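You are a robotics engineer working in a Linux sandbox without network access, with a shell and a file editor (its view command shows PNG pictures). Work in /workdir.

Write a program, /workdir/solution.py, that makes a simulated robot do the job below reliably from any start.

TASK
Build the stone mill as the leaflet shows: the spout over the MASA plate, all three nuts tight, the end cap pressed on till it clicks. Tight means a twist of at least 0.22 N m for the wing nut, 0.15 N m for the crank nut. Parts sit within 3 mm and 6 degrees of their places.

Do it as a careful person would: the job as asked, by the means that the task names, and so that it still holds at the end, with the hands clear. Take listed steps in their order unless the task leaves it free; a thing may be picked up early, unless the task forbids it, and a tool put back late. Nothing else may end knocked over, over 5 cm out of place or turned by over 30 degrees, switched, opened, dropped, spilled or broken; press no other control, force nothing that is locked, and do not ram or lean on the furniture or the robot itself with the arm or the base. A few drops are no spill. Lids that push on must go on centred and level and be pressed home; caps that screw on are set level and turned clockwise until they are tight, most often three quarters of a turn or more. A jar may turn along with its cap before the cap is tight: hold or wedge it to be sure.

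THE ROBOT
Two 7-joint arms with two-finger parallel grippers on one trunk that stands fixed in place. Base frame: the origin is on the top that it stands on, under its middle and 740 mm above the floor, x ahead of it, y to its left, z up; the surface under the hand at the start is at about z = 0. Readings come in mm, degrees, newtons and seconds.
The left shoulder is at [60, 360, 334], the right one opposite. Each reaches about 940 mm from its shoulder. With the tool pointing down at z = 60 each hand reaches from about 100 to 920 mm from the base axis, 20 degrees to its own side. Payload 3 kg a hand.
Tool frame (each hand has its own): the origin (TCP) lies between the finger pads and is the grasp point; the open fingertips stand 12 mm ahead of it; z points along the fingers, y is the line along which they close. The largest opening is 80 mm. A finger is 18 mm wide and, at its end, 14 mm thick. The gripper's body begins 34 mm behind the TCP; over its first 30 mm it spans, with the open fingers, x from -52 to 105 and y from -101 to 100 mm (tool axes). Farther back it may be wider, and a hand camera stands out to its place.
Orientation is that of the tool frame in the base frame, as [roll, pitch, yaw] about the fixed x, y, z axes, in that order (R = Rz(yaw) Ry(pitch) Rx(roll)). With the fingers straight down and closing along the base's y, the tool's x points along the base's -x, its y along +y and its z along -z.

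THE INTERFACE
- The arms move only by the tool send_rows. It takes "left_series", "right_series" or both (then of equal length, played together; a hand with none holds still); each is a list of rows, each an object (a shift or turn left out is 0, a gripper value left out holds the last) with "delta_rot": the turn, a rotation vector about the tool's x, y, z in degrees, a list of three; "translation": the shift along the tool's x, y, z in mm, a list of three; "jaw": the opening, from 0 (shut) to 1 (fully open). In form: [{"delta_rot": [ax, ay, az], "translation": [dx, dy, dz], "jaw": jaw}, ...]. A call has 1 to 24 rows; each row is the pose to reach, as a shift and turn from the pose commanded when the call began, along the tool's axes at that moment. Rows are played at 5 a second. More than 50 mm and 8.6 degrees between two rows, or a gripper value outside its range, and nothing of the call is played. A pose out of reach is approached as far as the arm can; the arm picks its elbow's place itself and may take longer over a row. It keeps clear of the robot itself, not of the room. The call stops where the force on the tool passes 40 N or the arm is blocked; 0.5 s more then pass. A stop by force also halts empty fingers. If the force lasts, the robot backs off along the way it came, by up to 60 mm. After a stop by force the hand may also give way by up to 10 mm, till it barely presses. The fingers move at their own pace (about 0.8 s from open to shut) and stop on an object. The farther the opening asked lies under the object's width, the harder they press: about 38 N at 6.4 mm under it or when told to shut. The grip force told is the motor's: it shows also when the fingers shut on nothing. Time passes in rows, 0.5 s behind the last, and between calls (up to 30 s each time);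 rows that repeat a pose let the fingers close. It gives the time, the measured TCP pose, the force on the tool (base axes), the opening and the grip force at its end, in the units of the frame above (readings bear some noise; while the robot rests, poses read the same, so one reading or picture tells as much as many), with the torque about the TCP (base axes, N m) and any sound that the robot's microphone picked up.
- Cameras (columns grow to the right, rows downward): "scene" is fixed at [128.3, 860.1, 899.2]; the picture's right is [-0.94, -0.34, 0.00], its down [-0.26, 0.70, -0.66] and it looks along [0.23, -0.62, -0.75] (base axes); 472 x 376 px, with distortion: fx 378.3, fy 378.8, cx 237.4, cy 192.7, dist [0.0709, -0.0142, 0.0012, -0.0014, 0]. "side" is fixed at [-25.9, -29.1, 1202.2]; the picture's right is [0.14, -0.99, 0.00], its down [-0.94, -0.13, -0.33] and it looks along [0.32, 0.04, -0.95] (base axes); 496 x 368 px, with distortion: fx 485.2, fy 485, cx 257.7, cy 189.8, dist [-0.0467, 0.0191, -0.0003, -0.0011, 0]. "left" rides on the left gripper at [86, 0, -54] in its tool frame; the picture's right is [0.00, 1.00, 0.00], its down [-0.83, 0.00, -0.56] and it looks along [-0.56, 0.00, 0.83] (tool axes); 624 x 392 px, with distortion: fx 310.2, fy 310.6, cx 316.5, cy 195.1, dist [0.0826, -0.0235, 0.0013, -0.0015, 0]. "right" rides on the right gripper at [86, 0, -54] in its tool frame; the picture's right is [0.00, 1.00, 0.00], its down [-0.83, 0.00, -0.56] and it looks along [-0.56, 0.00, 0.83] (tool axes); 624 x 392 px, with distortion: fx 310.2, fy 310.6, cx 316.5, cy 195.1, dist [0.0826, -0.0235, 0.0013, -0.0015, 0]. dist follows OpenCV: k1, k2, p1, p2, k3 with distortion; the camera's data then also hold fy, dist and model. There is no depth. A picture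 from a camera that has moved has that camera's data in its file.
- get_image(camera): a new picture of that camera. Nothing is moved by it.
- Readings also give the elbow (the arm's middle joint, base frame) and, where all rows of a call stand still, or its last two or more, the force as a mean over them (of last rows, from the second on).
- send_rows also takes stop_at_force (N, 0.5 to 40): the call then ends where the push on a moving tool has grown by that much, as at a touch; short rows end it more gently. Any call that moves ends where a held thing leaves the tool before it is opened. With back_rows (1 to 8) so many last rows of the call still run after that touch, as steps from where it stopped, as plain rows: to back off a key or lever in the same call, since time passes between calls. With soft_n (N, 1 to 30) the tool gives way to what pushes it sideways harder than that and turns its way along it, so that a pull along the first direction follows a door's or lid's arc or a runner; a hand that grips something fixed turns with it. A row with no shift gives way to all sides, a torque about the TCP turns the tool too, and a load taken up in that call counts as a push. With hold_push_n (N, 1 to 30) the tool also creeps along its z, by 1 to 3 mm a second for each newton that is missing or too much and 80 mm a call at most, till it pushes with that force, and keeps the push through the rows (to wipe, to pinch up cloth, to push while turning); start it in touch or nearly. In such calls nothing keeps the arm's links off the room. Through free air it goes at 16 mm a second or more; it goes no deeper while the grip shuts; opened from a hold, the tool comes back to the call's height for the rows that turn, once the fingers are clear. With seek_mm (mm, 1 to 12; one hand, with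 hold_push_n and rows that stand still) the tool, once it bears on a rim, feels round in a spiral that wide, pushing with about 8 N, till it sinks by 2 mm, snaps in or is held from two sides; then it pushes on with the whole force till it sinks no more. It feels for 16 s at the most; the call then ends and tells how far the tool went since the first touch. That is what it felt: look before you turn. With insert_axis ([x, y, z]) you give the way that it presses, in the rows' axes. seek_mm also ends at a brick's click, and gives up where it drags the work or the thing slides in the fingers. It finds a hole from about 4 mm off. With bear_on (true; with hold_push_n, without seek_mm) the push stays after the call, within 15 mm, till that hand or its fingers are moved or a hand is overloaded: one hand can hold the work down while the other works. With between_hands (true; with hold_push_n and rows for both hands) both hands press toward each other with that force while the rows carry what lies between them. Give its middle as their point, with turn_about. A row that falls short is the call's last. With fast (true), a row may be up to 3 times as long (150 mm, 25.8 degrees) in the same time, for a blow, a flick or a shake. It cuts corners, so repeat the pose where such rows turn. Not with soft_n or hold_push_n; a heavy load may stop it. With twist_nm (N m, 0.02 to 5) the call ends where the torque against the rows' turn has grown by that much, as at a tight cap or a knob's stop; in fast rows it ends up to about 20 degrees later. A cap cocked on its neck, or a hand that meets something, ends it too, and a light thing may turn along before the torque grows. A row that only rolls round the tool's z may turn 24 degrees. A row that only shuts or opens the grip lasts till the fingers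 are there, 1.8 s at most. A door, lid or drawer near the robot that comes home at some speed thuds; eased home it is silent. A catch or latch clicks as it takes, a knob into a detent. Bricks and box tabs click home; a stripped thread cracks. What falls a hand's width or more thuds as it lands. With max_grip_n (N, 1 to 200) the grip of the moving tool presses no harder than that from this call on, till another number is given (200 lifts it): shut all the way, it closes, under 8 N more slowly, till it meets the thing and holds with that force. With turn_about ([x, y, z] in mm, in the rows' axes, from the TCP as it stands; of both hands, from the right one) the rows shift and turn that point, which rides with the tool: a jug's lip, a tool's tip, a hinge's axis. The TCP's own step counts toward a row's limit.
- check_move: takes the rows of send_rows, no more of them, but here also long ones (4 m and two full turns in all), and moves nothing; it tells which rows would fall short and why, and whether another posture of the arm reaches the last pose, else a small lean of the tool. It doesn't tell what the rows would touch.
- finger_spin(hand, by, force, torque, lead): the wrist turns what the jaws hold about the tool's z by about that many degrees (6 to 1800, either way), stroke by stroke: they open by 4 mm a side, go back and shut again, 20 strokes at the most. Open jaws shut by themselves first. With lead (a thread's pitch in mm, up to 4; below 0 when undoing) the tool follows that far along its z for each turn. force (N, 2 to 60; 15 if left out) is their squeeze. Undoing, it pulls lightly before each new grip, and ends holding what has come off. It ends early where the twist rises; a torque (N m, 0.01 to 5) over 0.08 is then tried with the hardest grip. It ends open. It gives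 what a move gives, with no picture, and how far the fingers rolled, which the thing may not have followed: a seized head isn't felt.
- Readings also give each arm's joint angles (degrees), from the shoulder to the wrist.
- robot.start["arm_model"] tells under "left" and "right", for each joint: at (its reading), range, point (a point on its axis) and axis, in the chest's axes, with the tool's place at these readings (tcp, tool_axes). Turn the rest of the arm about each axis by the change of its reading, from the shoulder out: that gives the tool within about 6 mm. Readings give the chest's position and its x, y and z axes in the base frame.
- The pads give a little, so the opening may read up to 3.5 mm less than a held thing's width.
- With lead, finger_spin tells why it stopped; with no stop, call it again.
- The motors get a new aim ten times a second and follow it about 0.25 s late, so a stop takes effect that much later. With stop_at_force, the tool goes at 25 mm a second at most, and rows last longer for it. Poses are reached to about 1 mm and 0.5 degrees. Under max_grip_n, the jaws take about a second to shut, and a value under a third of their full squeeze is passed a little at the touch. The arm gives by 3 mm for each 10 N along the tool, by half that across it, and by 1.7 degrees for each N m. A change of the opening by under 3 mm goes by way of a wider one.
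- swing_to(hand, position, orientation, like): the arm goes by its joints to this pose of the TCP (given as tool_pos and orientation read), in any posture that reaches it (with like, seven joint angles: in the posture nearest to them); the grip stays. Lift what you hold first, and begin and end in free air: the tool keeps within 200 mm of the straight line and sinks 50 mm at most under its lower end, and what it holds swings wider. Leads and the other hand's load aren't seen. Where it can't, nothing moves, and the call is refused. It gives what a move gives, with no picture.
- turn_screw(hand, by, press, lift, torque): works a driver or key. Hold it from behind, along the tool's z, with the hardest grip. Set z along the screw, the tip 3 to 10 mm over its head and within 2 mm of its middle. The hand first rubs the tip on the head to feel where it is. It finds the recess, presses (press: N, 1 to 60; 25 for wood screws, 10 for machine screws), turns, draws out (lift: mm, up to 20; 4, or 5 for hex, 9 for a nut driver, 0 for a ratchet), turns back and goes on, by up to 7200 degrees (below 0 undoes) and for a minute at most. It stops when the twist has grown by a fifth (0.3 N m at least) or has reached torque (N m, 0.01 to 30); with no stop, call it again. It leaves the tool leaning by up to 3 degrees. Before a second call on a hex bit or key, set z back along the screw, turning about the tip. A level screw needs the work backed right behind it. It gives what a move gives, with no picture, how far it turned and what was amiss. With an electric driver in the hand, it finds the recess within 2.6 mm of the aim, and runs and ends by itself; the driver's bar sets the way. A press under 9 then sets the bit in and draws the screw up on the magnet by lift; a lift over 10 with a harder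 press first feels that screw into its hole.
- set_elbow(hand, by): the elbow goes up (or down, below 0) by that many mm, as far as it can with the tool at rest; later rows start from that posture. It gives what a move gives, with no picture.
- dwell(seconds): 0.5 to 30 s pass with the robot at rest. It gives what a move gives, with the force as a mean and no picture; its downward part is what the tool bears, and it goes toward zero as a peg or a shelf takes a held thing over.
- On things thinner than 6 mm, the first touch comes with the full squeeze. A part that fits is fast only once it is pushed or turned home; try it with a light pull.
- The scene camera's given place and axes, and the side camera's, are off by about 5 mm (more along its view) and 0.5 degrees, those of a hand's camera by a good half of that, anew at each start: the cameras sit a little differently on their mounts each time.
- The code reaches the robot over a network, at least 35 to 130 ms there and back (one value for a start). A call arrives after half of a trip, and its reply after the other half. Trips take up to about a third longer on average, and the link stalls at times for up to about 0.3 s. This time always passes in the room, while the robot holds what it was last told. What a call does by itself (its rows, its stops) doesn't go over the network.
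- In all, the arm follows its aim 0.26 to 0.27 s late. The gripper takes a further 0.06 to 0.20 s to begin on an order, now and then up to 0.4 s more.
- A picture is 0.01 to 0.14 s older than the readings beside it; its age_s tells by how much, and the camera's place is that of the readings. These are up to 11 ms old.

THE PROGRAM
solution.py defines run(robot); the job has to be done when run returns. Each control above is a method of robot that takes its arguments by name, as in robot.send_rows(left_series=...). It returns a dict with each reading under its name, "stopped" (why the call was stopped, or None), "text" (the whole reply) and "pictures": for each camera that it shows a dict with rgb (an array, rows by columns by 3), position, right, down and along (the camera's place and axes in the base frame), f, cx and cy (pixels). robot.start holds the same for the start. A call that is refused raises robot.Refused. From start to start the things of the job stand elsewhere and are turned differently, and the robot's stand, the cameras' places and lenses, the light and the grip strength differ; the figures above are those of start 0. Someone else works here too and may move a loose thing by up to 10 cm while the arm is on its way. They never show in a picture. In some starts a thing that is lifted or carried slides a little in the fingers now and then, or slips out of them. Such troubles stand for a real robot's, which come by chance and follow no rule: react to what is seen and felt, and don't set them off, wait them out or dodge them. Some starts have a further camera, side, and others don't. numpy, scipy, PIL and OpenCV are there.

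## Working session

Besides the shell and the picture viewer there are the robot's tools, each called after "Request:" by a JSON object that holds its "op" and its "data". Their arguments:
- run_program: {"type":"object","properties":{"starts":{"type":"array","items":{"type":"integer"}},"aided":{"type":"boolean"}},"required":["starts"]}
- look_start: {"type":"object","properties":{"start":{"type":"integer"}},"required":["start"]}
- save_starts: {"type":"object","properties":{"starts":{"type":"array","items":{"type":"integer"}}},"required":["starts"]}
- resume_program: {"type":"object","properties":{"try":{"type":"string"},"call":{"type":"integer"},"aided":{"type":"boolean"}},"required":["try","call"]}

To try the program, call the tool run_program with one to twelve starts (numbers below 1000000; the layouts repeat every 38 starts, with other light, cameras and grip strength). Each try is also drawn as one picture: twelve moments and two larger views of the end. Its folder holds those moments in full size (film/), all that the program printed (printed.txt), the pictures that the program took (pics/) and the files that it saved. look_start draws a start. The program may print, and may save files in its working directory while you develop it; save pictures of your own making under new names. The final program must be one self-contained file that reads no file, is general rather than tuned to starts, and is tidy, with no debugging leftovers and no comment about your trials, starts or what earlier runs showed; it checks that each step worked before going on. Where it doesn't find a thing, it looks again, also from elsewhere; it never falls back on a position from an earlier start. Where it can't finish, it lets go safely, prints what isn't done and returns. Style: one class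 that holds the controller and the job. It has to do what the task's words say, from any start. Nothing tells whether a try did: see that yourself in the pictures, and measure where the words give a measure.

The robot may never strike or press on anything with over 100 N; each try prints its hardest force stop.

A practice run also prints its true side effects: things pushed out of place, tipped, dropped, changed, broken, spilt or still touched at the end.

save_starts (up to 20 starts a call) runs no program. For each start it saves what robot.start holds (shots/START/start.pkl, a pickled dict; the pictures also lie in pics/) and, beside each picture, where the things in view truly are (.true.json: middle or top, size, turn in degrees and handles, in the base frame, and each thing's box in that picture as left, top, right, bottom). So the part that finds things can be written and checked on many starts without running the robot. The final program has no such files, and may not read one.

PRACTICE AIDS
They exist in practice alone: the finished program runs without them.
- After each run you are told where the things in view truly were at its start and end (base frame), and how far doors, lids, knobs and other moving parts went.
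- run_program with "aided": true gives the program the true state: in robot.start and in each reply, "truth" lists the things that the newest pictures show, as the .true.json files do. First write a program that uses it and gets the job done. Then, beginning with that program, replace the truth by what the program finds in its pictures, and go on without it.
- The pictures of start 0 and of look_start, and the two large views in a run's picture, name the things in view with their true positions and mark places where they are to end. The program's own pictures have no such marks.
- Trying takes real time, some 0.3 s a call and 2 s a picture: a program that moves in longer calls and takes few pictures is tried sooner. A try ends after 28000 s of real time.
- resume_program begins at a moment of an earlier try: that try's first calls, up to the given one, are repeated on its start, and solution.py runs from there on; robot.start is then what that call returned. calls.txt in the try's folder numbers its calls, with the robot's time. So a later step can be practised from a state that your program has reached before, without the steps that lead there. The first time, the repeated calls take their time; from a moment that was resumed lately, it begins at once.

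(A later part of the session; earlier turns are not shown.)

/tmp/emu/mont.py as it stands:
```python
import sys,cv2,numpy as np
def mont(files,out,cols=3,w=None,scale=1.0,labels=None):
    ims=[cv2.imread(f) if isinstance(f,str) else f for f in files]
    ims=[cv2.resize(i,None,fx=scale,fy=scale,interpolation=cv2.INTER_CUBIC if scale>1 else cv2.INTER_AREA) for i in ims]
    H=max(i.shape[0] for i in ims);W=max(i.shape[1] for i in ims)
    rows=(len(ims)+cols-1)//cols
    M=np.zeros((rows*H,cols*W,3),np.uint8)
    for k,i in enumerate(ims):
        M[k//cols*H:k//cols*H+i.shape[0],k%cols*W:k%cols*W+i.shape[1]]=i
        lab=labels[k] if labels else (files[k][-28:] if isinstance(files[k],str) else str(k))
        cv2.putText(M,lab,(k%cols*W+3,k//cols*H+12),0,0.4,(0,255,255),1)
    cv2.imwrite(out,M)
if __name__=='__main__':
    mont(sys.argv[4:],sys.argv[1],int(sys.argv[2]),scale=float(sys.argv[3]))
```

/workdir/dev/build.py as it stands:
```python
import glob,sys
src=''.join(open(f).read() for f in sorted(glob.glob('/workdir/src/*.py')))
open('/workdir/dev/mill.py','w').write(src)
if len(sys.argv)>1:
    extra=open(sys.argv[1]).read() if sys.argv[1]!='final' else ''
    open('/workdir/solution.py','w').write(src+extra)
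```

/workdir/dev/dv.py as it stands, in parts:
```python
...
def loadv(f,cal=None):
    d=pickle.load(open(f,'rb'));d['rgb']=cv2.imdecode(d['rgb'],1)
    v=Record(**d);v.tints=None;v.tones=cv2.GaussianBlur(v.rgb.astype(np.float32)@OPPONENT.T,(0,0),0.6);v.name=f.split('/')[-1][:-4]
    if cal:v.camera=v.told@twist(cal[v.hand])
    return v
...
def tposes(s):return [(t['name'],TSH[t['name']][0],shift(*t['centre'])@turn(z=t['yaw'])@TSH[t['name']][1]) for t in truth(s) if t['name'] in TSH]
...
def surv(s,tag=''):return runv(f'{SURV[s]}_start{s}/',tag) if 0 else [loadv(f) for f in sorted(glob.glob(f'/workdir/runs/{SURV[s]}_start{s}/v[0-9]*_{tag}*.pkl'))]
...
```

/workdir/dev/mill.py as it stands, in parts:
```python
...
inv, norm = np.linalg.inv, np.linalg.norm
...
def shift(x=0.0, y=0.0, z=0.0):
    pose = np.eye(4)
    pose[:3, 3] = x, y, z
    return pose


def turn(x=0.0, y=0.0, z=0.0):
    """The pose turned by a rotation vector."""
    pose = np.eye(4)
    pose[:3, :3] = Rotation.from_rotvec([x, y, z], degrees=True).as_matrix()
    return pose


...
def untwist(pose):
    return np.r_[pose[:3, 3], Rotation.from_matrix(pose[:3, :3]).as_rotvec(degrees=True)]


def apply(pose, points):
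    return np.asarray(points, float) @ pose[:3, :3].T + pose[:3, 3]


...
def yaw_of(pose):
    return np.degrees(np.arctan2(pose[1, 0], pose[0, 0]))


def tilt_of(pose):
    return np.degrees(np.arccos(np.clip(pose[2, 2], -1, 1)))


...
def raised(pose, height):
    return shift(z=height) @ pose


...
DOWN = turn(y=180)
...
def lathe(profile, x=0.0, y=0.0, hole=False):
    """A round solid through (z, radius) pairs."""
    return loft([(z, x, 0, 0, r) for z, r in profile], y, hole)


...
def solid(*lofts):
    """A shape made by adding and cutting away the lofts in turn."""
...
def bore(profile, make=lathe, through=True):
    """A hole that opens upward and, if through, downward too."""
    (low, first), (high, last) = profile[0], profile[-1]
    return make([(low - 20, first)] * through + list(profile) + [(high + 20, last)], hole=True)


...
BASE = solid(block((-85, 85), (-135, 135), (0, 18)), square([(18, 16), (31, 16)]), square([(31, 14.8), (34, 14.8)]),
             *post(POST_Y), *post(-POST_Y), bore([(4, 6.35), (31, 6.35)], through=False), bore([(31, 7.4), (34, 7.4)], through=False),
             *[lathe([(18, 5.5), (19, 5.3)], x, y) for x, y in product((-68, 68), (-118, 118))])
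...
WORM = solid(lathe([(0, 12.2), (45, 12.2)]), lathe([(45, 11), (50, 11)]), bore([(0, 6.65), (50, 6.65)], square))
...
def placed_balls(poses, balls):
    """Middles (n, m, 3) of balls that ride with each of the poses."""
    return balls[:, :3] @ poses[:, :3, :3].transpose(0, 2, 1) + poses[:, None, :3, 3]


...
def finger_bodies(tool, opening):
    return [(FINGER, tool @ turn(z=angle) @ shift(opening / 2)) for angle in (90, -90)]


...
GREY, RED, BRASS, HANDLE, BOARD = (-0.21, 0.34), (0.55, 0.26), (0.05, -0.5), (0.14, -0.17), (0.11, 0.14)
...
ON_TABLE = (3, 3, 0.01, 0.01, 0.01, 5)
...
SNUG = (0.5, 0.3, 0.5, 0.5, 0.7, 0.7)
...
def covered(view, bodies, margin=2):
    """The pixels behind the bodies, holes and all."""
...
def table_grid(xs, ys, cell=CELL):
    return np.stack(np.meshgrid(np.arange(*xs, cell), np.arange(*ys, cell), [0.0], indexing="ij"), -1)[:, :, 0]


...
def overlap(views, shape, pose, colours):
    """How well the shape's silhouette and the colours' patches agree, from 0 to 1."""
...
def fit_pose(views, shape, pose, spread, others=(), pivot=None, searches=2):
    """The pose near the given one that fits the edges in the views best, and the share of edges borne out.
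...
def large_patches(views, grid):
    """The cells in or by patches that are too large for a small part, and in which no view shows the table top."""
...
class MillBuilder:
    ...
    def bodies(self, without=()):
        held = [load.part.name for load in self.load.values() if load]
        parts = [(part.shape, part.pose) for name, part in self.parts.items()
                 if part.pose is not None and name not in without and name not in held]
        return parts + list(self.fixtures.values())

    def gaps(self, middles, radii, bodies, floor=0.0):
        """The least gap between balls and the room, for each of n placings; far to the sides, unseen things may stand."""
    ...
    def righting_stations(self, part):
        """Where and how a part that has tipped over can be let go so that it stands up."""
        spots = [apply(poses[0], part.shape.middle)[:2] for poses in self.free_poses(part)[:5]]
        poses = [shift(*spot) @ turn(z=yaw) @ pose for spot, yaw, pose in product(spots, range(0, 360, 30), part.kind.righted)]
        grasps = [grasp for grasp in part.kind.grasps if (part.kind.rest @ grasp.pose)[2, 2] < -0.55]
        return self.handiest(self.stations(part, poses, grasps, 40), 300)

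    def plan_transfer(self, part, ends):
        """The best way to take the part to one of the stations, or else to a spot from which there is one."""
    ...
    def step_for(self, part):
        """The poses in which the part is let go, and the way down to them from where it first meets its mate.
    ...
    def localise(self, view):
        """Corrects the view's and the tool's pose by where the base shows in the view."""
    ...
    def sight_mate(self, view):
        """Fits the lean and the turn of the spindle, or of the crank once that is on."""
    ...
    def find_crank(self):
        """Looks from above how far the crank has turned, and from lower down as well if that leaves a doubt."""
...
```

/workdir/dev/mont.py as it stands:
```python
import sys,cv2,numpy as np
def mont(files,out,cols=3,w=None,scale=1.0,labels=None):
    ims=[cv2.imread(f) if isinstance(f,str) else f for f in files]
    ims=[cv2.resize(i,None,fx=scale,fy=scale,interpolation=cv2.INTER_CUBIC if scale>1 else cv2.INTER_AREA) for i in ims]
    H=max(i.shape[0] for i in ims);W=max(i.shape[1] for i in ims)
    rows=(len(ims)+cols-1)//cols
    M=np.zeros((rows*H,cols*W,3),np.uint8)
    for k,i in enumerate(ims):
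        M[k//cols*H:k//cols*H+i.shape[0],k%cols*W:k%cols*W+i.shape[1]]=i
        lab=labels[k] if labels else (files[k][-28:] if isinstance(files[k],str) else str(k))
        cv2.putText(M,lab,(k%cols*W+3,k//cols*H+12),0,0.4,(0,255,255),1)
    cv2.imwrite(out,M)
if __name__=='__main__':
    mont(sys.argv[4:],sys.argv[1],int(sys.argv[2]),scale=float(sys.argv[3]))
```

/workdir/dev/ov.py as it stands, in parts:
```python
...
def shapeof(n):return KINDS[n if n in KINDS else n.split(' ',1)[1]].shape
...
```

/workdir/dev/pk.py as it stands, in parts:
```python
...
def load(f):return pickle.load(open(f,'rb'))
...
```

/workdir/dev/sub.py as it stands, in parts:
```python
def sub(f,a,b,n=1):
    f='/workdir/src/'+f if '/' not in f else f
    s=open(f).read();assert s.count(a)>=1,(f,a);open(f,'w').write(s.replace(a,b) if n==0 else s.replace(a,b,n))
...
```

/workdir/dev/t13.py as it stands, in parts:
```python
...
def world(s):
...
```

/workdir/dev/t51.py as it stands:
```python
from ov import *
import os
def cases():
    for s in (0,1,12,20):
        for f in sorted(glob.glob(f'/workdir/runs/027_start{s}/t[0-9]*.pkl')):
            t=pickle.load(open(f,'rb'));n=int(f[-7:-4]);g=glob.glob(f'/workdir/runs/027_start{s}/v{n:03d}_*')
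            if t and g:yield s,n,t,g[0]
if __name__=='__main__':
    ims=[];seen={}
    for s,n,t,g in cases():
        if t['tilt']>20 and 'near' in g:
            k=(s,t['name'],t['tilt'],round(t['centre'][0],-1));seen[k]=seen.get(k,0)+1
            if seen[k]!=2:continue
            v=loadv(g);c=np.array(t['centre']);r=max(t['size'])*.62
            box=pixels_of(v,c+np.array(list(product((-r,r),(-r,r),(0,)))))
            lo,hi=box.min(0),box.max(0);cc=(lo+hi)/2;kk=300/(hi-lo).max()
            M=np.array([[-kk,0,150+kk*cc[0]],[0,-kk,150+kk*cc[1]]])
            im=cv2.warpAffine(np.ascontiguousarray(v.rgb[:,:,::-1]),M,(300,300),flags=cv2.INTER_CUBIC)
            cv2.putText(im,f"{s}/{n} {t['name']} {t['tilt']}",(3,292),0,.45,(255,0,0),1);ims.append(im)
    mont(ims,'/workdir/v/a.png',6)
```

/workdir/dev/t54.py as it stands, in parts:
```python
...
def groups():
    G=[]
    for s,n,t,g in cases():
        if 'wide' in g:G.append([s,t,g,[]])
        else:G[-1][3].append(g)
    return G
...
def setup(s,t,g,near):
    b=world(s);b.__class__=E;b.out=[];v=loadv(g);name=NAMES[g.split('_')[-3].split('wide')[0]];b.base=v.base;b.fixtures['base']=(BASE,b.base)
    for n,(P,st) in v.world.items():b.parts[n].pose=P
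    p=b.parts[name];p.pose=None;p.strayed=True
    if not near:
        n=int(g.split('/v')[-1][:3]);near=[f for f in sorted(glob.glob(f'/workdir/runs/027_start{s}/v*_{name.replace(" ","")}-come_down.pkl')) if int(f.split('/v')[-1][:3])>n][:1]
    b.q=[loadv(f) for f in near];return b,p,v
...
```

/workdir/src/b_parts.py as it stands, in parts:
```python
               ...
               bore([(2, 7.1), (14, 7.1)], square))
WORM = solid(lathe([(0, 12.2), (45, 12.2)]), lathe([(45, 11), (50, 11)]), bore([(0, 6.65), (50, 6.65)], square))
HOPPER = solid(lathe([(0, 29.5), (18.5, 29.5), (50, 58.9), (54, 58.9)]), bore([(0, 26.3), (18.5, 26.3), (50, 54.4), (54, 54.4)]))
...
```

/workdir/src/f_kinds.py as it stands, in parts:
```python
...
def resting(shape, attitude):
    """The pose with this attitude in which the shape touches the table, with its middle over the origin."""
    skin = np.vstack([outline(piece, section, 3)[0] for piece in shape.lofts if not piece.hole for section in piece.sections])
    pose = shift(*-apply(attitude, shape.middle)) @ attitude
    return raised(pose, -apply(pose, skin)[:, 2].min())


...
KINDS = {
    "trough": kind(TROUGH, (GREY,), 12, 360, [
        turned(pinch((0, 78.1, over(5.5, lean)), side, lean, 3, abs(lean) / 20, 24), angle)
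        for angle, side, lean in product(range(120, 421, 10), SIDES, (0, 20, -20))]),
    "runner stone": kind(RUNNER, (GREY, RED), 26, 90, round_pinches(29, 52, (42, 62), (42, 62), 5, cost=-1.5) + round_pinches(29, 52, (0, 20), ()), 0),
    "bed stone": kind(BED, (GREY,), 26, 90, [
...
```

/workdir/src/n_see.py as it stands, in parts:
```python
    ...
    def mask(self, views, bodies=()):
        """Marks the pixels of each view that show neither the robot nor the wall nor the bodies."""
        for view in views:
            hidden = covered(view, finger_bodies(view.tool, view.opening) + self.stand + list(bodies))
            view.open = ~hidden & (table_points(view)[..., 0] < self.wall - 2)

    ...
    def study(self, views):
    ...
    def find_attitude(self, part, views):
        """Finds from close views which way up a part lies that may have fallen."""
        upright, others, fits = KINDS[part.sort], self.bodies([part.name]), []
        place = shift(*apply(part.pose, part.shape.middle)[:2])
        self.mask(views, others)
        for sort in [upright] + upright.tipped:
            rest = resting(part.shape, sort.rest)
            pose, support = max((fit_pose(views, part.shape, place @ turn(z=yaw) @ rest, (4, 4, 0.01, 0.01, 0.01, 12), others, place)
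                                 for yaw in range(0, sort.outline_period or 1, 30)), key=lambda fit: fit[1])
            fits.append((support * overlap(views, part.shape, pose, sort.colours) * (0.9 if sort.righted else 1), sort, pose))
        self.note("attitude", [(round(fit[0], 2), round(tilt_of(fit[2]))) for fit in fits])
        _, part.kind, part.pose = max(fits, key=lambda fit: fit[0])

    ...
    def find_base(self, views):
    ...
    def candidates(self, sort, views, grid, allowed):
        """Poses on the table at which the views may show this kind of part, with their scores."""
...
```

```bash
cd /workdir/dev; export OMP_NUM_THREADS=1 OPENBLAS_NUM_THREADS=1; sleep 5; cat /tmp/a0.txt /tmp/a1.txt | sort -k2.6 | cut -c1-200 | grep -E "^20|wing"; cat > t56.py <<'EOF'
# lying worm: which model fits best
from t54 import *
M={'now':(WORM,12.2),'core':(solid(lathe([(0,11.3),(50,11.3)]),bore([(0,6.65),(50,6.65)],square)),13.6),'core11':(solid(lathe([(0,11),(50,11)]),bore([(0,6.65),(50,6.65)],square)),13.6),'now13.6':(WORM,13.6)}
for s,t,g,near in groups():
    if t['tilt']>20 and 'worm' in g:
        b,p,v=setup(s,t,g,near);vs=b.q;c=np.array(t['centre']);place=shift(*c[:2]);b.mask(vs+[v],b.bodies([p.name]));o=[]
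        for k,(sh,z) in M.items():
            rest=shift(z=z)@turn(y=90)@shift(z=-25)
            pose,sup=max((fit_pose(vs,sh,place@turn(z=t['yaw']+a)@rest,(2,2,.01,.01,.01,10),(),place) for a in(90,-90)),key=lambda f:f[1])
            o.append(f"{k}: {apply(pose,sh.middle)-c} {sup:.2f}x{overlap(vs,sh,pose,(GREY,)):.2f} wide {fit_pose([v],sh,pose,SNUG,searches=0)[1]:.2f}")
        print(s,' | '.join(o))
EOF
python3 t56.py
```

```text
20 v376_bushwide-look_fro true  68 wide: tilt 180 err  3.0 | near2: tilt  68 err[0.32 1.12 0.22] axis -178/85 score 0.47 [(0.21, 0), (0.42, 68), (0.24, 90), (0.14, 180)] 1+2s
20 v038_feedwormwide-look true   0 wide: tilt   0 err  1.0 | near1: tilt   0 err[-0.44  0.52 -0.  ] axis   10/-136 score 0.39 [(0.29, 0), (0.09, 90)] 0+1s
20 v220_feedwormwide-look true  90 wide: tilt   0 err  7.7 | near2: tilt  90 err[-0.56  1.34 -1.82] axis   35/-55 score 0.24 [(0.08, 0), (0.21, 90)] 0+1s
12 v547_firstwingnutwide- true  51 wide: tilt  51 err  0.5 | near2: tilt  51 err[-0.56  1.08  0.42] axis -120/59 score 0.31 [(0.09, 0), (0.06, 97), (0.28, 51)] 0+2s
0 v356_firstwingnutwide- true  97 wide: tilt  97 err  1.0 | near2: tilt  97 err[ 0.59 -0.06  0.68] axis   -1/-90 score 0.31 [(0.11, 0), (0.28, 97), (0.09, 51)] 1+2s
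20 v349_gripwide-look_fro true  94 wide: tilt  90 err  1.7 | near2: tilt  90 err[-0.11 -0.04  0.78] axis  158/63 score 0.25 [(0.08, 0), (0.23, 90)] 0+1s
20 v177_hopperwide-look_f true  60 wide: tilt  60 err  0.8 | near2: tilt  60 err[-0.41 -0.51  0.51] axis   77/-6 score 0.24 [(0.05, 0), (0.22, 60), (0.04, 180)] 1+1s
20 v446_secondwingnutwide true  51 wide: tilt  51 err  0.9 | near2: tilt  51 err[-0.82 -0.48  0.42] axis   -0/0 score 0.28 [(0.08, 0), (0.06, 97), (0.25, 51)] 1+2s
0 v385_secondwingnutwide true  97 wide: tilt  97 err  0.7 | near2: tilt  97 err[1.05 0.3  0.68] axis -174/-83 score 0.40 [(0.06, 0), (0.36, 97), (0.11, 51)] 0+2s
12 v582_secondwingnutwide true  97 wide: tilt  97 err  1.1 | near2: tilt  97 err[-0.6   1.19  0.68] axis  -90/179 score 0.37 [(0.09, 0), (0.33, 97), (0.06, 51)] 1+2s
0 now: [ 0.42 -0.06 -0.8 ] 0.51x0.77 wide 0.40 | core: [ 0.51 -0.14  0.6 ] 0.65x0.80 wide 0.59 | core11: [ 0.47 -0.13  0.6 ] 0.60x0.80 wide 0.58 | now13.6: [ 0.16 -0.22  0.6 ] 0.45x0.78 wide 0.43
1 now: [ 0.84  0.31 -1.8 ] 0.32x0.77 wide 0.22 | core: [ 0.89  0.25 -0.4 ] 0.43x0.81 wide 0.28 | core11: [ 0.55  0.42 -0.4 ] 0.40x0.80 wide 0.32 | now13.6: [ 1.56 -0.13 -0.4 ] 0.35x0.80 wide 0.24
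12 now: [ 0.62 -0.61 -1.8 ] 0.28x0.73 wide 0.19 | core: [ 0.15 -0.73 -0.4 ] 0.43x0.76 wide 0.35 | core11: [ 0.32 -0.7  -0.4 ] 0.40x0.76 wide 0.32 | now13.6: [ 0.64 -0.25 -0.4 ] 0.30x0.75 wide 0.22
20 now: [-0.68  0.81 -1.8 ] 0.35x0.71 wide 0.39 | core: [-0.36  1.09 -0.4 ] 0.50x0.76 wide 0.46 | core11: [-0.36  0.88 -0.4 ] 0.46x0.76 wide 0.53 | now13.6: [-0.74  1.55 -0.4 ] 0.36x0.73 wide 0.30
```

```bash
cd /workdir/dev; export OMP_NUM_THREADS=1 OPENBLAS_NUM_THREADS=1; cat > t57.py <<'EOF'
# upright worm: which model fits best
from ov import *
H=bore([(0,6.65),(50,6.65)],square)
M={'now':WORM,'core11.3':solid(lathe([(0,11.3),(50,11.3)]),H),'core11':solid(lathe([(0,11),(50,11)]),H),'ring':solid(lathe([(0,11.1),(50,11.1)]),lathe([(40,12.2),(42,13.2),(44,12.2)]),H)}
R={k:[] for k in M}
for f in sorted(glob.glob('/workdir/runs/02[0-7]*/v*feedworm-*.pkl')):
    if not any(a in f for a in('look_from_above','come_down','check_seat','put_down')):continue
    v=loadv(f);P=v.world['feed worm'][0]
    if P is None or any(v.load.values()):continue
    others=[(shapeof(n),Q) for n,(Q,s) in v.world.items() if Q is not None and n!='feed worm']+[(BASE,v.base)]
    v.open=~covered(v,finger_bodies(v.tool,v.opening));o=[]
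    for k,sh in M.items():
        pose,sup=fit_pose([v],sh,P,ON_TABLE if P[2,3]<5 else (1.5,1.5,1,1,1,3),others);ov=overlap([v],sh,pose,(GREY,));R[k].append((sup,ov))
        o.append(f"{k}: {(pose-P)[:2,3].round(1)} {sup:.2f}x{ov:.2f}")
    print(f[14:55],' | '.join(o))
print({k:np.mean(v,0) for k,v in R.items()})
EOF
python3 t57.py | cut -c1-210
```

```text
020_start1/v202_feedworm-put_down.pkl now: [-0.1 -0.9] 0.65x0.57 | core11.3: [-0.2 -1.1] 0.59x0.51 | core11: [-0.  -0.9] 0.73x0.48 | ring: [ 0. -1.] 0.57x0.60
020_start1/v231_feedworm-check_seat.pkl now: [-0.4  0.4] 0.57x0.53 | core11.3: [-0.4  0.3] 0.68x0.47 | core11: [-0.4  0.4] 0.72x0.44 | ring: [-0.4  0.3] 0.52x0.57
020_start25/v206_feedworm-check_seat.pkl now: [-0.8  0.6] 0.33x0.55 | core11.3: [ 0.1 -0.7] 0.38x0.51 | core11: [-0.4 -0.2] 0.50x0.47 | ring: [ 0.8 -0.9] 0.43x0.60
026_start47/v050_feedworm-look_from_above now: [-2.8  0.9] 0.33x0.71 | core11.3: [-2.4 -0. ] 0.39x0.70 | core11: [-1.7  0.1] 0.32x0.67 | ring: [-1.8  0. ] 0.32x0.70
026_start47/v231_feedworm-come_down.pkl now: [2.5 1. ] 0.62x0.55 | core11.3: [2.3 0.7] 0.71x0.48 | core11: [2.4 0.8] 0.72x0.44 | ring: [2.4 0.9] 0.63x0.61
026_start47/v233_feedworm-come_down.pkl now: [-0.5 -0.5] 0.59x0.61 | core11.3: [-0. -0.] 0.62x0.58 | core11: [-0.5 -0.5] 0.66x0.53 | ring: [-0.6 -0.6] 0.58x0.67
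026_start47/v254_feedworm-check_seat.pkl now: [ 0.1 -0. ] 0.59x0.49 | core11.3: [-0.4  0.3] 0.66x0.42 | core11: [-0.1  0.1] 0.70x0.39 | ring: [-0.2  0.2] 0.55x0.56
026_start51/v050_feedworm-look_from_above now: [ 1.  -0.4] 0.44x0.58 | core11.3: [ 1.1 -0.1] 0.52x0.50 | core11: [ 1.  -0.4] 0.45x0.47 | ring: [ 0.2 -0.1] 0.44x0.61
026_start51/v256_feedworm-come_down.pkl now: [-0.8 -0.6] 0.45x0.57 | core11.3: [-0.6 -0.3] 0.44x0.51 | core11: [-0.9 -0.6] 0.61x0.47 | ring: [-1.  -0.6] 0.48x0.64
026_start51/v258_feedworm-come_down.pkl now: [-0.4  0.1] 0.47x0.61 | core11.3: [-0.3  0.1] 0.56x0.57 | core11: [-0.1  0.2] 0.57x0.53 | ring: [0.  0.3] 0.46x0.68
026_start51/v281_feedworm-check_seat.pkl now: [-0.3 -0.9] 0.19x0.46 | core11.3: [-0.2 -0.1] 0.34x0.40 | core11: [-0.1 -0.2] 0.39x0.37 | ring: [-0.3 -1.6] 0.20x0.52
026_start51/v285_feedworm-come_down.pkl now: [-0.9 -1.2] 0.33x0.54 | core11.3: [-0.8 -0.8] 0.27x0.48 | core11: [ 0.5 -0. ] 0.26x0.39 | ring: [-0.9 -1.3] 0.34x0.51
026_start55/v053_feedworm-look_from_above now: [-0.3  0.7] 0.61x0.78 | core11.3: [-0.3  0.6] 0.66x0.74 | core11: [-0.3  0.7] 0.72x0.71 | ring: [-0.3  0.7] 0.63x0.77
026_start55/v235_feedworm-come_down.pkl now: [-0.2 -0.6] 0.64x0.55 | core11.3: [-0.3 -0.5] 0.62x0.49 | core11: [-0.2 -0.6] 0.79x0.46 | ring: [-0.2 -0.6] 0.57x0.63
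026_start55/v237_feedworm-come_down.pkl now: [-0.1 -0.2] 0.55x0.58 | core11.3: [-0.3  0.1] 0.55x0.55 | core11: [-0.1 -0.2] 0.67x0.51 | ring: [-0.2 -0.1] 0.53x0.64
026_start55/v259_feedworm-check_seat.pkl now: [0.6 0. ] 0.49x0.48 | core11.3: [0.4 0.1] 0.58x0.41 | core11: [0.5 0. ] 0.65x0.39 | ring: [0.3 1.2] 0.38x0.54
026_start64/v068_feedworm-look_from_above now: [ 0.8 -1.7] 0.42x0.54 | core11.3: [ 0.6 -1.8] 0.48x0.52 | core11: [ 0.2 -1.8] 0.46x0.51 | ring: [ 0.3 -1.8] 0.45x0.52
026_start64/v257_feedworm-come_down.pkl now: [-1.   1.3] 0.63x0.55 | core11.3: [-0.9  1.4] 0.71x0.47 | core11: [-1.1  1.4] 0.83x0.44 | ring: [-1.1  1.4] 0.60x0.62
026_start64/v259_feedworm-come_down.pkl now: [0.4 0.2] 0.54x0.53 | core11.3: [0.2 0.3] 0.58x0.47 | core11: [0.  0.1] 0.64x0.44 | ring: [-0.   0.2] 0.55x0.60
026_start64/v268_feedworm-look_from_above now: [-0.   0.5] 0.53x0.56 | core11.3: [-0.3  0.5] 0.54x0.50 | core11: [-0.5  0.6] 0.51x0.47 | ring: [-0.5  0.7] 0.45x0.63
026_start64/v279_feedworm-come_down.pkl now: [ 2.7 -1.7] 0.59x0.55 | core11.3: [ 3.  -1.5] 0.57x0.47 | core11: [ 2.6 -1.7] 0.74x0.44 | ring: [ 2.9 -1.7] 0.53x0.62
026_start64/v281_feedworm-come_down.pkl now: [-0.4 -0.4] 0.52x0.55 | core11.3: [-0.1 -0.4] 0.58x0.51 | core11: [-0.4 -0.4] 0.60x0.47 | ring: [-0.3 -0.4] 0.51x0.62
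026_start64/v298_feedworm-put_down.pkl now: [0.5 0.4] 0.60x0.58 | core11.3: [0.3 0.2] 0.59x0.51 | core11: [0.5 0.4] 0.70x0.48 | ring: [0.8 0.6] 0.58x0.65
026_start64/v307_feedworm-come_down.pkl now: [-1.5  1.3] 0.56x0.58 | core11.3: [-1.6  1.6] 0.58x0.50 | core11: [-1.5  1.2] 0.74x0.47 | ring: [-1.7  1. ] 0.59x0.66
026_start64/v309_feedworm-come_down.pkl now: [-0.1 -0.1] 0.51x0.57 | core11.3: [-0.3  0.1] 0.60x0.53 | core11: [-0.1 -0.1] 0.64x0.50 | ring: [-0.1 -0. ] 0.48x0.64
026_start64/v344_feedworm-check_seat.pkl now: [ 0.5 -1.2] 0.42x0.48 | core11.3: [ 0.4 -0.8] 0.37x0.43 | core11: [0.7 0.6] 0.55x0.39 | ring: [ 0.6 -0.7] 0.38x0.55
027_start0/v024_feedworm-come_down.pkl now: [ 1.1 -0.4] 0.46x0.68 | core11.3: [ 1.  -0.3] 0.65x0.65 | core11: [ 1.1 -0.4] 0.50x0.64 | ring: [ 1.1 -0.4] 0.48x0.66
027_start0/v026_feedworm-come_down.pkl now: [0.5 0.1] 0.36x0.59 | core11.3: [0.5 0.1] 0.53x0.57 | core11: [0.5 0.1] 0.39x0.56 | ring: [0.5 0.1] 0.36x0.56
027_start1/v028_feedworm-come_down.pkl now: [0.2 0.7] 0.64x0.69 | core11.3: [0.1 0.6] 0.64x0.64 | core11: [0.3 0.7] 0.74x0.60 | ring: [0.1 0.6] 0.63x0.71
027_start1/v030_feedworm-come_down.pkl now: [0.5 0.2] 0.53x0.75 | core11.3: [ 0.2 -0.1] 0.59x0.72 | core11: [0.5 0.2] 0.61x0.68 | ring: [0.4 0.1] 0.54x0.76
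027_start12/v023_feedworm-come_down.pkl now: [ 1.  -1.1] 0.52x0.66 | core11.3: [ 0.8 -1. ] 0.49x0.60 | core11: [ 1.  -1.1] 0.60x0.57 | ring: [ 0.9 -1.1] 0.45x0.68
027_start12/v025_feedworm-come_down.pkl now: [ 0.1 -0.1] 0.49x0.73 | core11.3: [-0.2 -0.3] 0.50x0.69 | core11: [ 0.1 -0.1] 0.62x0.65 | ring: [-0.  -0.1] 0.49x0.72
027_start12/v242_feedworm-come_down.pkl now: [ 0.9 -0.5] 0.51x0.58 | core11.3: [ 0.7 -0.6] 0.51x0.53 | core11: [ 0.9 -0.6] 0.60x0.50 | ring: [ 0.8 -0.6] 0.44x0.61
027_start12/v244_feedworm-come_down.pkl now: [ 0.1 -0. ] 0.43x0.60 | core11.3: [0.3 0.2] 0.42x0.57 | core11: [ 0.1 -0.1] 0.54x0.53 | ring: [-0.   0.1] 0.42x0.61
027_start12/v391_feedworm-come_down.pkl now: [ 0.4 -0.1] 0.53x0.59 | core11.3: [ 0.2 -0.2] 0.53x0.53 | core11: [ 0.5 -0.1] 0.60x0.50 | ring: [ 0.4 -0.2] 0.45x0.62
027_start12/v393_feedworm-come_down.pkl now: [-0.1 -0.4] 0.42x0.60 | core11.3: [-0.4 -0.7] 0.45x0.58 | core11: [-0.1 -0.4] 0.53x0.54 | ring: [-0.1 -0.3] 0.39x0.61
027_start20/v024_feedworm-come_down.pkl now: [-0.4  2.1] 0.60x0.74 | core11.3: [-0.2  2.1] 0.69x0.72 | core11: [-0.5  2.2] 0.66x0.70 | ring: [-0.5  2.1] 0.61x0.72
027_start20/v026_feedworm-come_down.pkl now: [ 0.9 -0.7] 0.41x0.54 | core11.3: [ 0.6 -0.7] 0.56x0.53 | core11: [ 1.  -0.7] 0.45x0.52 | ring: [ 0.9 -0.7] 0.42x0.53
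027_start20/v206_feedworm-come_down.pkl now: [-0.4  0.5] 0.68x0.58 | core11.3: [-0.6  0.6] 0.65x0.53 | core11: [-0.4  0.5] 0.74x0.51 | ring: [-0.5  0.5] 0.58x0.62
027_start20/v208_feedworm-come_down.pkl now: [0.1 0.5] 0.57x0.59 | core11.3: [-0.3  0.4] 0.55x0.55 | core11: [0.1 0.4] 0.61x0.53 | ring: [-0.1  0.3] 0.50x0.60
{'now': array([0.51, 0.59]), 'core11.3': array([0.55, 0.54]), 'core11': array([0.6 , 0.51]), 'ring': array([0.49, 0.62])}
```

```bash
cd /workdir/dev; cat t15.sh; cat t15.py; ls ../runs/008_start1 | head -30; ls ../runs
```

```text
export OMP_NUM_THREADS=1 OPENBLAS_NUM_THREADS=1; (python3 dev/t15.py 0 1 3 5 6 7 8 > /tmp/a1 2>&1 &  python3 dev/t15.py 10 13 15 19 26 31 37 > /tmp/a2 2>&1; wait); cat /tmp/a1 /tmp/a2 | python3 -c "
import sys,re
for l in sys.stdin:
    p=l.split('|');print(p[0][:36],[x.strip() for x in p if 'NONE' in x or '!!!' in x or float(x.split()[-1])<.22])
"
python3 -c "
import sys;sys.path.insert(0,'dev')
from mont import mont
import cv2
mont([cv2.imread(f'/tmp/cl{s}.png') for s in (0,1,3,5,6,7,8,10,13,15,19,26,31,37)],'v/a.png',4)"
from dv import *
NM={'masa trough':'trough','mill spindle':'spindle','corn hopper':'hopper','mill bridge':'bridge','bearing bush':'bush','mill crank':'crank','crank grip':'grip'}
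for s in map(int,sys.argv[1:]):
    t0=time.time();vs=[v for v in surv(s) if v.tag!='masa']
    b=MillBuilder(Record(start=pickle.load(open(f'/workdir/shots/{s}/start.pkl','rb'))))
    b.base=b.find_base(vs[:1]);n=1
    if b.base is None:b.base=b.find_base([v for v in vs if v.tag=='first']);n=2
    b.study(vs);t1=time.time()
    T=[(NM.get(n,n),sh,P) for n,sh,P in tposes(s)];o=[]
    for p in b.parts.values():
        if p.pose is None:o.append(p.name+':NONE');continue
        c=[P for n,sh,P in T if n==p.sort]
        if not c:o.append(f'{p.name[:6]}:? {p.score:.2f}');continue
        P=min(c,key=lambda P:norm(P[:2,3]-p.pose[:2,3]));d=norm(P[:2,3]-p.pose[:2,3])
        o.append(f'{p.name[:6]}:{d:.1f}{"!!!" if d>15 else ""} {p.score:.2f}')
    print(s,n,b.base[:2,3].round(1),round(yaw_of(b.base),1),round(b.wall),f'{t1-t0:.0f}s {time.time()-t1:.0f}s',' | '.join(o),flush=True)
    h=(b.clutter.distances<0).sum(2)*6
    cv2.imwrite(f'/tmp/cl{s}.png',cv2.resize(np.clip(h*1.5+(h>0)*40,0,255).astype(np.uint8)[::-1,::-1],None,fx=1.5,fy=1.5))
    pickle.dump((b.mount,b.base,b.wall,b.fixtures,b.clutter,{k:p.pose for k,p in b.parts.items()}),open(f'/tmp/sv{s}.pkl','wb'))
calls.txt
film.png
printed.txt
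solution.py
v000_first.pkl
v001_survey.pkl
v002_survey.pkl
v003_survey.pkl
v004_survey.pkl
v005_first.pkl
v006_survey.pkl
v007_survey.pkl
v008_survey.pkl
v009_survey.pkl
v010_survey.pkl
v011_survey.pkl
v012_masa.pkl
v013_masa.pkl
003_start0
004_start0
005_start0
006_start0
007_start0
007_start13
008_start1
008_start10
008_start15
008_start19
008_start26
008_start3
008_start31
008_start37
008_start5
008_start6
008_start7
008_start8
009_start0
009_start1
009_start12
009_start16
009_start17
009_start2
009_start4
009_start9
010_start0
011_start0
012_start1
012_start4
013_start1
013_start4
014_start1
015_start1
016_start1
016_start10
016_start26
016_start6
017_start26
018_start10
018_start20
018_start21
018_start6
019_start10
019_start20
019_start25
019_start6
020_start1
020_start20
020_start25
020_start6
021_start20
022_start1
023_start1
024_start1
025_start1
026_start47
026_start51
026_start55
026_start64
027_start0
027_start1
027_start12
027_start20
028_start47
```

```bash
cd /workdir/dev; export OMP_NUM_THREADS=1 OPENBLAS_NUM_THREADS=1; cat > t58.py <<'EOF'
# finder test on the survey views: worm model variants
from dv import *
NM={'masa trough':'trough','mill spindle':'spindle','corn hopper':'hopper','mill bridge':'bridge','bearing bush':'bush','mill crank':'crank','crank grip':'grip'}
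H=bore([(0,6.65),(50,6.65)],square)
M={'now':solid(lathe([(0,12.2),(45,12.2)]),lathe([(45,11),(50,11)]),H),'core11':solid(lathe([(0,11),(50,11)]),H),'core11.3':solid(lathe([(0,11.2),(50,11.2)]),H)}
for s in map(int,sys.argv[1:]):
    vs=[v for v in surv(s) if v.tag!='masa']
    b=MillBuilder(Record(Refused=KeyError,start=pickle.load(open(f'/workdir/shots/{s}/start.pkl','rb'))))
    b.base=b.find_base([v for v in vs if v.tag=='first']);b.study(vs)
    T=[(NM.get(n,n),sh,P) for n,sh,P in tposes(s)];o=[]
    for p in b.parts.values():
        c=[P for n,sh,P in T if n==p.sort]
        if p.pose is None:o.append(p.name+':NONE')
        elif c and min(norm(P[:2,3]-p.pose[:2,3]) for P in c)>10:o.append(p.name+'!!!')
    W=[P for n,sh,P in T if n=='feed worm']
    for p in b.parts.values():
        if norm(p.shape.high-p.shape.low)<100:p.pose=None
    b.mask(vs,b.bodies());grid=table_grid((-60,b.wall),b.base[1,3]+np.array([-700,700]));allowed=~large_patches(vs,grid)
    for k,sh in M.items():
        f=sorted(b.candidates(Record(**{**vars(KINDS['feed worm']),'shape':sh}),vs,grid,allowed),key=lambda e:-e.score)
        o.append(f"{k}: "+' '.join(f"{e.score:.2f}@{norm(e.pose[:2,3]-W[0][:2,3]) if W else -1:.0f}" for e in f[:2]))
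    print(s,' | '.join(o),flush=True)
EOF
(python3 t58.py 0 1 3 5 6 7 8 > /tmp/a1 2>&1 &  python3 t58.py 10 13 15 19 26 31 37 > /tmp/a2 2>&1; wait); cat /tmp/a1 /tmp/a2
```

```text
0 feed worm!!! | now: 0.15@14 0.07@531 | core11: 0.15@15 0.08@317 | core11.3: 0.16@16 0.08@317
1 now: 0.36@1 0.08@707 | core11: 0.32@1 0.07@708 | core11.3: 0.33@1 0.07@703
3 now: 0.34@1 0.07@498 | core11: 0.32@1 0.08@435 | core11.3: 0.34@1 0.08@435
5 now: 0.44@1 0.07@103 | core11: 0.43@1 0.07@165 | core11.3: 0.44@1 0.07@165
6 now: 0.50@0 0.22@8 | core11: 0.50@1 0.10@356 | core11.3: 0.51@0 0.10@356
7 spindle!!! | now: 0.33@0 0.09@319 | core11: 0.30@1 0.09@321 | core11.3: 0.31@0 0.09@321
8 spindle!!! | first wing nut:NONE | second wing nut:NONE | crank:NONE | grip:NONE | end cap:NONE | now: 0.23@2 0.08@416 | core11: 0.23@2 0.09@416 | core11.3: 0.24@2 0.09@416
10 now: 0.37@1 0.05@690 | core11: 0.31@1 0.06@558 | core11.3: 0.33@1 0.07@558
13 spindle!!! | now: 0.41@1 | core11: 0.39@1 0.06@617 | core11.3: 0.41@1 0.06@618
15 spindle!!! | now: 0.42@0 0.09@612 | core11: 0.40@0 0.10@612 | core11.3: 0.42@0 0.10@612
19 now: 0.32@1 0.08@83 | core11: 0.28@2 0.08@102 | core11.3: 0.31@1 0.08@102
26 now: 0.35@1 0.07@313 | core11: 0.27@1 0.07@14 | core11.3: 0.28@0 0.07@312
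31 now: 0.39@1 0.08@555 | core11: 0.39@0 0.09@556 | core11.3: 0.42@1 0.08@556
37 now: 0.43@1 0.07@457 | core11: 0.42@1 0.08@460 | core11.3: 0.43@2 0.08@457
```

```bash
cd /workdir; export OMP_NUM_THREADS=1 OPENBLAS_NUM_THREADS=1; python3 - <<'EOF'
import sys;sys.path.insert(0,'dev')
from sub import *
sub('src/b_parts.py','WORM = solid(lathe([(0, 12.2), (45, 12.2)]), lathe([(45, 11), (50, 11)]), bore','WORM = solid(lathe([(0, 11.05), (50, 11.05)]), bore')
sub('src/n_see.py','''            rest = resting(part.shape, sort.rest)
            pose, support = max((fit_pose(views, part.shape, place @ turn(z=yaw) @ rest, (4, 4, 0.01, 0.01, 0.01, 12), others, place)''','''            rest, spread = resting(part.shape, sort.rest), (4, 4, 1.5 if sort.righted else 0.01, 0.01, 0.01, 12)
            pose, support = max((fit_pose(views, part.shape, place @ turn(z=yaw) @ rest, spread, others, place)''')
EOF
python3 dev/build.py; cd dev; cat > t59.py <<'EOF'
# righting plans
from t13 import *
rng=np.random.default_rng(int(sys.argv[1]))
for name in sys.argv[2:]:
  name=name.replace('_',' ')
  for s in (0,13,9):
    b=world(s);p=b.parts[name]
    for q in b.parts.values():
        if q is p:break
        st=b.step_for(q);q.pose=raised(st.poses[0],-st.short-7*('nut' in q.name));q.seated=True
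    for sort in KINDS[p.sort].tipped:
        o=[];t=time.time()
        for k in range(3):
            for _ in range(100):
                P=shift(b.base[0,3]+rng.uniform(-200,100),b.base[1,3]+rng.uniform(-400,400))@turn(z=rng.uniform(0,360))@sort.rest
                if b.gaps(placed_balls(P[None],sort.balls),sort.balls[:,3],b.bodies([name])+b.stand,-500)[0]>12:break
            p.pose,p.kind=P,sort
            try:
                m=b.plan_transfer(p,b.righting_stations(p));lean=lambda T:tilt_of(T@DOWN)
                o.append(f"{m.hand[0]}{'' if m.final else '>'}{m.cost:.0f}({lean(P@m.grasp.pose):.0f}->{lean(m.pose@m.grasp.pose):.0f} tilt{tilt_of(m.pose):.0f})")
            except Trouble as e:o.append('FAIL '+str(e)[:22]+str((P[:2,3]-b.base[:2,3]).round()))
        print(s,name,round(tilt_of(sort.rest)),' '.join(o),f'{(time.time()-t)/3:.0f}s',flush=True)
EOF
(timeout 570 python3 t59.py 0 feed_worm hopper first_wing_nut crank > /tmp/a1 2>&1 &  timeout 570 python3 t59.py 1 grip bush crank_nut end_cap > /tmp/a2 2>&1; wait); cat /tmp/a1 /tmp/a2
```

```text
0 feed worm 90 l3(24->54 tilt168) r>10(28->28 tilt90) l2(48->30 tilt168) 5s
13 feed worm 90 l2(24->54 tilt12) l1(42->36 tilt168) l1(24->54 tilt168) 3s
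9 feed worm 90 r>8(41->41 tilt90) r3(24->54 tilt12) r4(42->36 tilt12) 5s
0 hopper 60 r1(49->39 tilt0) r0(24->39 tilt0) l1(49->39 tilt0) 3s
0 hopper 180 l6(12->90 tilt102) r0(0->78 tilt102) l0(6->72 tilt102) 6s
13 hopper 60 l0(24->39 tilt0) l0(31->39 tilt0) l0(31->39 tilt0) 4s
13 hopper 180 l1(24->54 tilt102) l1(0->78 tilt102) l0(6->72 tilt102) 6s
9 hopper 60 l0(49->39 tilt0) l0(49->39 tilt0) r2(39->39 tilt0) 4s
9 hopper 180 l3(42->36 tilt102) l1(6->84 tilt102) r5(12->90 tilt102) 5s
0 first wing nut 97 l3(30->48 tilt19) r1(30->48 tilt19) l>6(12->12 tilt97) 4s
0 first wing nut 51 r2(18->33 tilt0) r2(24->27 tilt0) r3(24->27 tilt0) 6s
13 first wing nut 97 l1(30->48 tilt19) l2(30->48 tilt19) l2(48->30 tilt19) 3s
13 first wing nut 51 l0(6->45 tilt0) l1(6->45 tilt0) l1(24->27 tilt0) 6s
9 first wing nut 97 l6(24->54 tilt19) l3(48->30 tilt19) l>3(12->12 tilt97) 4s
9 first wing nut 51 r2(12->39 tilt0) l1(6->45 tilt0) l2(42->9 tilt0) 6s
0 crank 97 l2(42->36 tilt19) l3(24->54 tilt19) r1(6->72 tilt19) 4s
0 crank 97 l3(6->72 tilt19) l>7(42->42 tilt97) l1(42->36 tilt19) 6s
13 crank 97 l2(0->78 tilt19) l1(30->48 tilt19) l0(6->72 tilt19) 5s
13 crank 97 r7(36->42 tilt19) l2(42->36 tilt19) l2(48->30 tilt19) 9s
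9 crank 97 r3(12->66 tilt19) r3(12->66 tilt19) FAIL no hand can take hold [-193.  345.] 5s
9 crank 97 r2(12->66 tilt19) r2(6->72 tilt19) l4(0->78 tilt19) 4s
0 grip 90 l1(42->36 tilt12) r5(42->36 tilt168) r2(42->36 tilt168) 7s
13 grip 90 r4(30->48 tilt12) l>2(18->18 tilt90) l1(42->36 tilt12) 7s
9 grip 90 r3(42->36 tilt168) l>2(0->0 tilt90) l>3(12->12 tilt90) 7s
0 bush 68 r1(24->44 tilt0) FAIL no hand can take hold [-151.  265.] r1(24->44 tilt0) 5s
0 bush 90 l6(30->48 tilt12) l5(30->48 tilt12) l>7(18->18 tilt90) 4s
0 bush 180 l3(30->48 tilt102) r>3(0->0 tilt180) l4(30->48 tilt102) 4s
13 bush 68 l2(24->44 tilt0) l1(24->44 tilt0) FAIL no hand can take hold [-146. -109.] 5s
13 bush 90 l>4(18->18 tilt90) l>9(6->6 tilt90) l>8(48->48 tilt90) 10s
13 bush 180 r5(48->30 tilt102) l6(24->54 tilt102) r>6(6->6 tilt180) 4s
9 bush 68 l>2(0->0 tilt68) r3(24->44 tilt0) r2(42->26 tilt0) 5s
9 bush 90 l>3(0->0 tilt90) FAIL no hand can take hold [-140.  402.] l>6(6->6 tilt90) 5s
9 bush 180 r4(30->48 tilt102) r>8(4->4 tilt180) r>4(12->12 tilt180) 6s
0 crank nut 90 l>4(12->12 tilt90) l>5(6->6 tilt90) l10(48->30 tilt12) 4s
0 crank nut 180 l>9(42->42 tilt180) l>4(0->0 tilt180) r2(30->48 tilt102) 4s
13 crank nut 90 l>15(6->6 tilt90) l>5(24->24 tilt90) r>6(24->24 tilt90) 7s
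13 crank nut 180 l>7(24->24 tilt180) l2(48->30 tilt102) FAIL no hand can take hold [-165. -112.] 6s
9 crank nut 90 r>7(6->6 tilt90) FAIL no hand can take hold [-113. -314.] r4(48->30 tilt12) 4s
9 crank nut 180 l4(48->30 tilt102) r2(48->30 tilt102) r4(48->30 tilt102) 2s
0 end cap 90 r>4(0->0 tilt90) r>2(0->0 tilt90) l3(30->48 tilt12) 4s
0 end cap 180 l5(48->30 tilt102) l4(48->30 tilt102) r2(48->30 tilt102) 3s
13 end cap 90 FAIL no hand can take hold [-176.  -89.] l>4(30->30 tilt90) r3(30->48 tilt12) 4s
13 end cap 180 l2(48->30 tilt102) l3(48->30 tilt102) r3(30->48 tilt102) 3s
9 end cap 90 r>8(31->31 tilt90) r>15(50->50 tilt90) r2(48->30 tilt12) 9s
9 end cap 180 r5(30->48 tilt102) r>10(12->12 tilt180) r>4(6->6 tilt180) 6s
```

```bash
cd /workdir/dev; export OMP_NUM_THREADS=1 OPENBLAS_NUM_THREADS=1; ls ../runs/026_start47/v6[5-9]* ../runs/026_start47/v7* | xargs -n1 basename | tr '\n' ' '; cat > t60.py <<'EOF'
from t54 import *
def build(run,n):
    v=V(run,n);s=int(run.split('start')[1]);b=world(s%38);b.__class__=E;b.out=[];b.base=v.base;b.fixtures={'base':(BASE,v.base)}
    for k,(P,st) in v.world.items():b.parts[k].pose,b.parts[k].seated,b.parts[k].done=P,st,st
    for h,l in v.load.items():b.load[h]=l and Record(part=b.parts[l[0]],pose=l[1])
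    b.q=[v];return b,v
if __name__=='__main__':
  ims=[]
  for run in ('026_start47','026_start55','026_start64'):
    fs=sorted(glob.glob(f'/workdir/runs/{run}/v*_grip-*')+glob.glob(f'/workdir/runs/{run}/v*_endcap-*')+glob.glob(f'/workdir/runs/{run}/v*_cranknut-*'))
    for f in fs:
        n=int(f.split('/v')[-1][:3]);b,v=build(run,n);c=b.parts['crank']
        if not c.seated or not any(a in f for a in('look_from_above','carry','seat')):continue
        if 'cranknut' in f:b.parts['crank nut'].done=False
        y0=yaw_of(c.pose);t=time.time()
        if 'look_from_above' in f:
            b.q=[v];b.find_crank();o=[x for x in b.out if len(x)==5][0];sup=o[3];sec=np.sort(o[4])[::-1][[3,6]]
        else:b.sight_mate(b.localise(v));sup=b.out[-1][-1];sec=''
        print(run,v.name[:26],f'{y0:.1f}->{yaw_of(c.pose):.1f}',untwist(inv(b.base)@c.pose)[:3],round(tilt_of(c.pose),1),round(sup,2),sec,f'{time.time()-t:.0f}s',flush=True)
EOF
python3 t60.py
```

```text
v688_cranknut-check_nut.pkl v692_grip-look_from_above.pkl v698_grip-come_down.pkl v700_grip-come_down.pkl v703_grip-pick.pkl v708_grip-carry.pkl v710_grip-seat.pkl v717_grip-check_seat.pkl v719_endcap-look_from_above.pkl v726_endcap-come_down.pkl v728_endcap-come_down.pkl v731_endcap-pick.pkl v739_endcap-carry.pkl v741_endcap-seat.pkl v747_endcap-feel_in.pkl v752_endcap-feel_in.pkl v757_endcap-feel_in.pkl v766_endcap-carry.pkl v770_endcap-put_down.pkl v774_endcap-look_from_above.pkl v776_endcap-look_from_above.pkl v778_endcap-look_from_above.pkl v780_endcap-look_from_above.pkl 026_start47 v583_cranknut-carry -99.5->-99.5 [ -0.86   1.11 164.4 ] 3.9 0.0  0s
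026_start47 v606_cranknut-carry -99.5->-99.8 [  0.04   0.02 163.7 ] 0.1 0.38  0s
026_start47 v608_cranknut-seat -99.7->-99.8 [  0.05   0.03 163.7 ] 0.2 0.38  0s
026_start47 v624_cranknut-look_from_ab -99.5->-104.1 [ -0.01   0.01 163.69] 0.2 0.55 [0.24 0.17] 4s
026_start47 v692_grip-look_from_above -104.1->-107.9 [ -0.03   0.01 163.7 ] 0.0 0.57 [0.21 0.19] 4s
026_start47 v708_grip-carry -107.5->-107.9 [  0.04   0.12 163.69] 0.0 0.26  0s
026_start47 v710_grip-seat -107.8->-107.9 [  0.04   0.09 163.7 ] 0.0 0.26  0s
026_start47 v717_grip-check_seat -107.8->-108.8 [  0.07   0.27 163.67] 0.0 0.34  0s
026_start47 v719_endcap-look_from_abov -108.8->-108.8 [  0.     0.02 163.72] 0.0 0.32 [0.24 0.18] 4s
026_start47 v739_endcap-carry -105.8->-109.0 [  0.08   0.33 163.67] 0.1 0.35  0s
026_start47 v741_endcap-seat -109.0->-109.3 [  0.05   0.37 163.68] 0.1 0.39  0s
026_start47 v766_endcap-carry -109.2->-109.2 [ -0.03   0.26 163.69] 0.8 0.0  0s
026_start47 v774_endcap-look_from_abov -109.2->-102.5 [ -0.01   0.01 163.71] 0.0 0.3 [0.21 0.17] 12s
026_start47 v776_endcap-look_from_abov -109.2->-102.6 [ -0.     0.01 163.71] 0.0 0.29 [0.21 0.18] 11s
026_start47 v778_endcap-look_from_abov -109.2->-102.9 [ -0.03   0.02 163.72] 0.0 0.28 [0.19 0.17] 10s
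026_start47 v780_endcap-look_from_abov -109.2->-102.6 [ -0.     0.01 163.71] 0.0 0.29 [0.2  0.18] 10s
026_start55 v590_cranknut-carry -101.1->-101.6 [ -0.18   0.02 163.71] 0.7 0.47  0s
026_start55 v592_cranknut-seat -101.1->-101.5 [ -0.01  -0.05 163.71] 0.2 0.43  0s
026_start55 v608_cranknut-look_from_ab -101.1->-107.8 [ -0.01   0.02 163.69] 0.6 0.5 [0.33 0.23] 3s
026_start55 v678_grip-look_from_above -107.6->-108.8 [ -0.01  -0.02 163.67] 0.0 0.53 [0.22 0.17] 3s
026_start55 v692_grip-carry -108.8->-109.1 [ -0.1   -0.28 163.68] 0.0 0.46  0s
026_start55 v694_grip-seat -109.1->-109.3 [ -0.1   -0.18 163.68] 0.0 0.41  0s
026_start55 v701_grip-check_seat -109.1->-109.3 [ -0.25  -0.04 163.65] 0.0 0.62  0s
026_start55 v703_endcap-look_from_abov -109.4->-109.3 [ -0.02   0.01 163.7 ] 0.0 0.54 [0.23 0.14] 4s
026_start55 v723_endcap-carry -109.1->-109.8 [ -0.17  -0.03 163.72] 0.0 0.49  0s
026_start55 v725_endcap-seat -109.8->-109.4 [ -0.15  -0.05 163.75] 0.0 0.47  0s
026_start55 v732_endcap-check_seat -109.7->-110.1 [ -0.14  -0.02 163.72] 0.0 0.51  0s
026_start64 v649_cranknut-carry 102.3->102.3 [ -0.22   0.39 164.78] 4.0 0.0  0s
026_start64 v674_cranknut-carry 102.3->102.2 [  0.1    0.14 163.71] 2.8 0.4  0s
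026_start64 v676_cranknut-seat 102.6->102.0 [  0.12   0.03 163.72] 2.5 0.37  0s
026_start64 v691_cranknut-look_from_ab 102.5->99.5 [  0.03   0.01 163.7 ] 0.3 0.52 [0.21 0.2 ] 3s
026_start64 v763_grip-look_from_above 100.0->97.2 [ -0.02   0.02 163.67] 0.0 0.54 [0.23 0.18] 3s
026_start64 v779_grip-carry 96.5->97.0 [  0.14  -0.02 163.71] 0.0 0.32  0s
026_start64 v781_grip-seat 97.1->97.3 [  0.1    0.02 163.71] 0.0 0.33  0s
026_start64 v788_grip-check_seat 96.9->97.6 [  0.08   0.14 163.7 ] 0.0 0.48  0s
026_start64 v790_endcap-look_from_abov 97.5->97.6 [  0.04   0.04 163.68] 0.0 0.56 [0.22 0.19] 4s
026_start64 v806_endcap-carry 97.8->97.3 [  0.09   0.12 163.71] 0.0 0.55  0s
026_start64 v808_endcap-seat 97.4->97.4 [  0.06   0.06 163.71] 0.0 0.53  0s
026_start64 v815_endcap-check_seat 97.3->97.8 [  0.08   0.16 163.7 ] 0.0 0.52  0s
```

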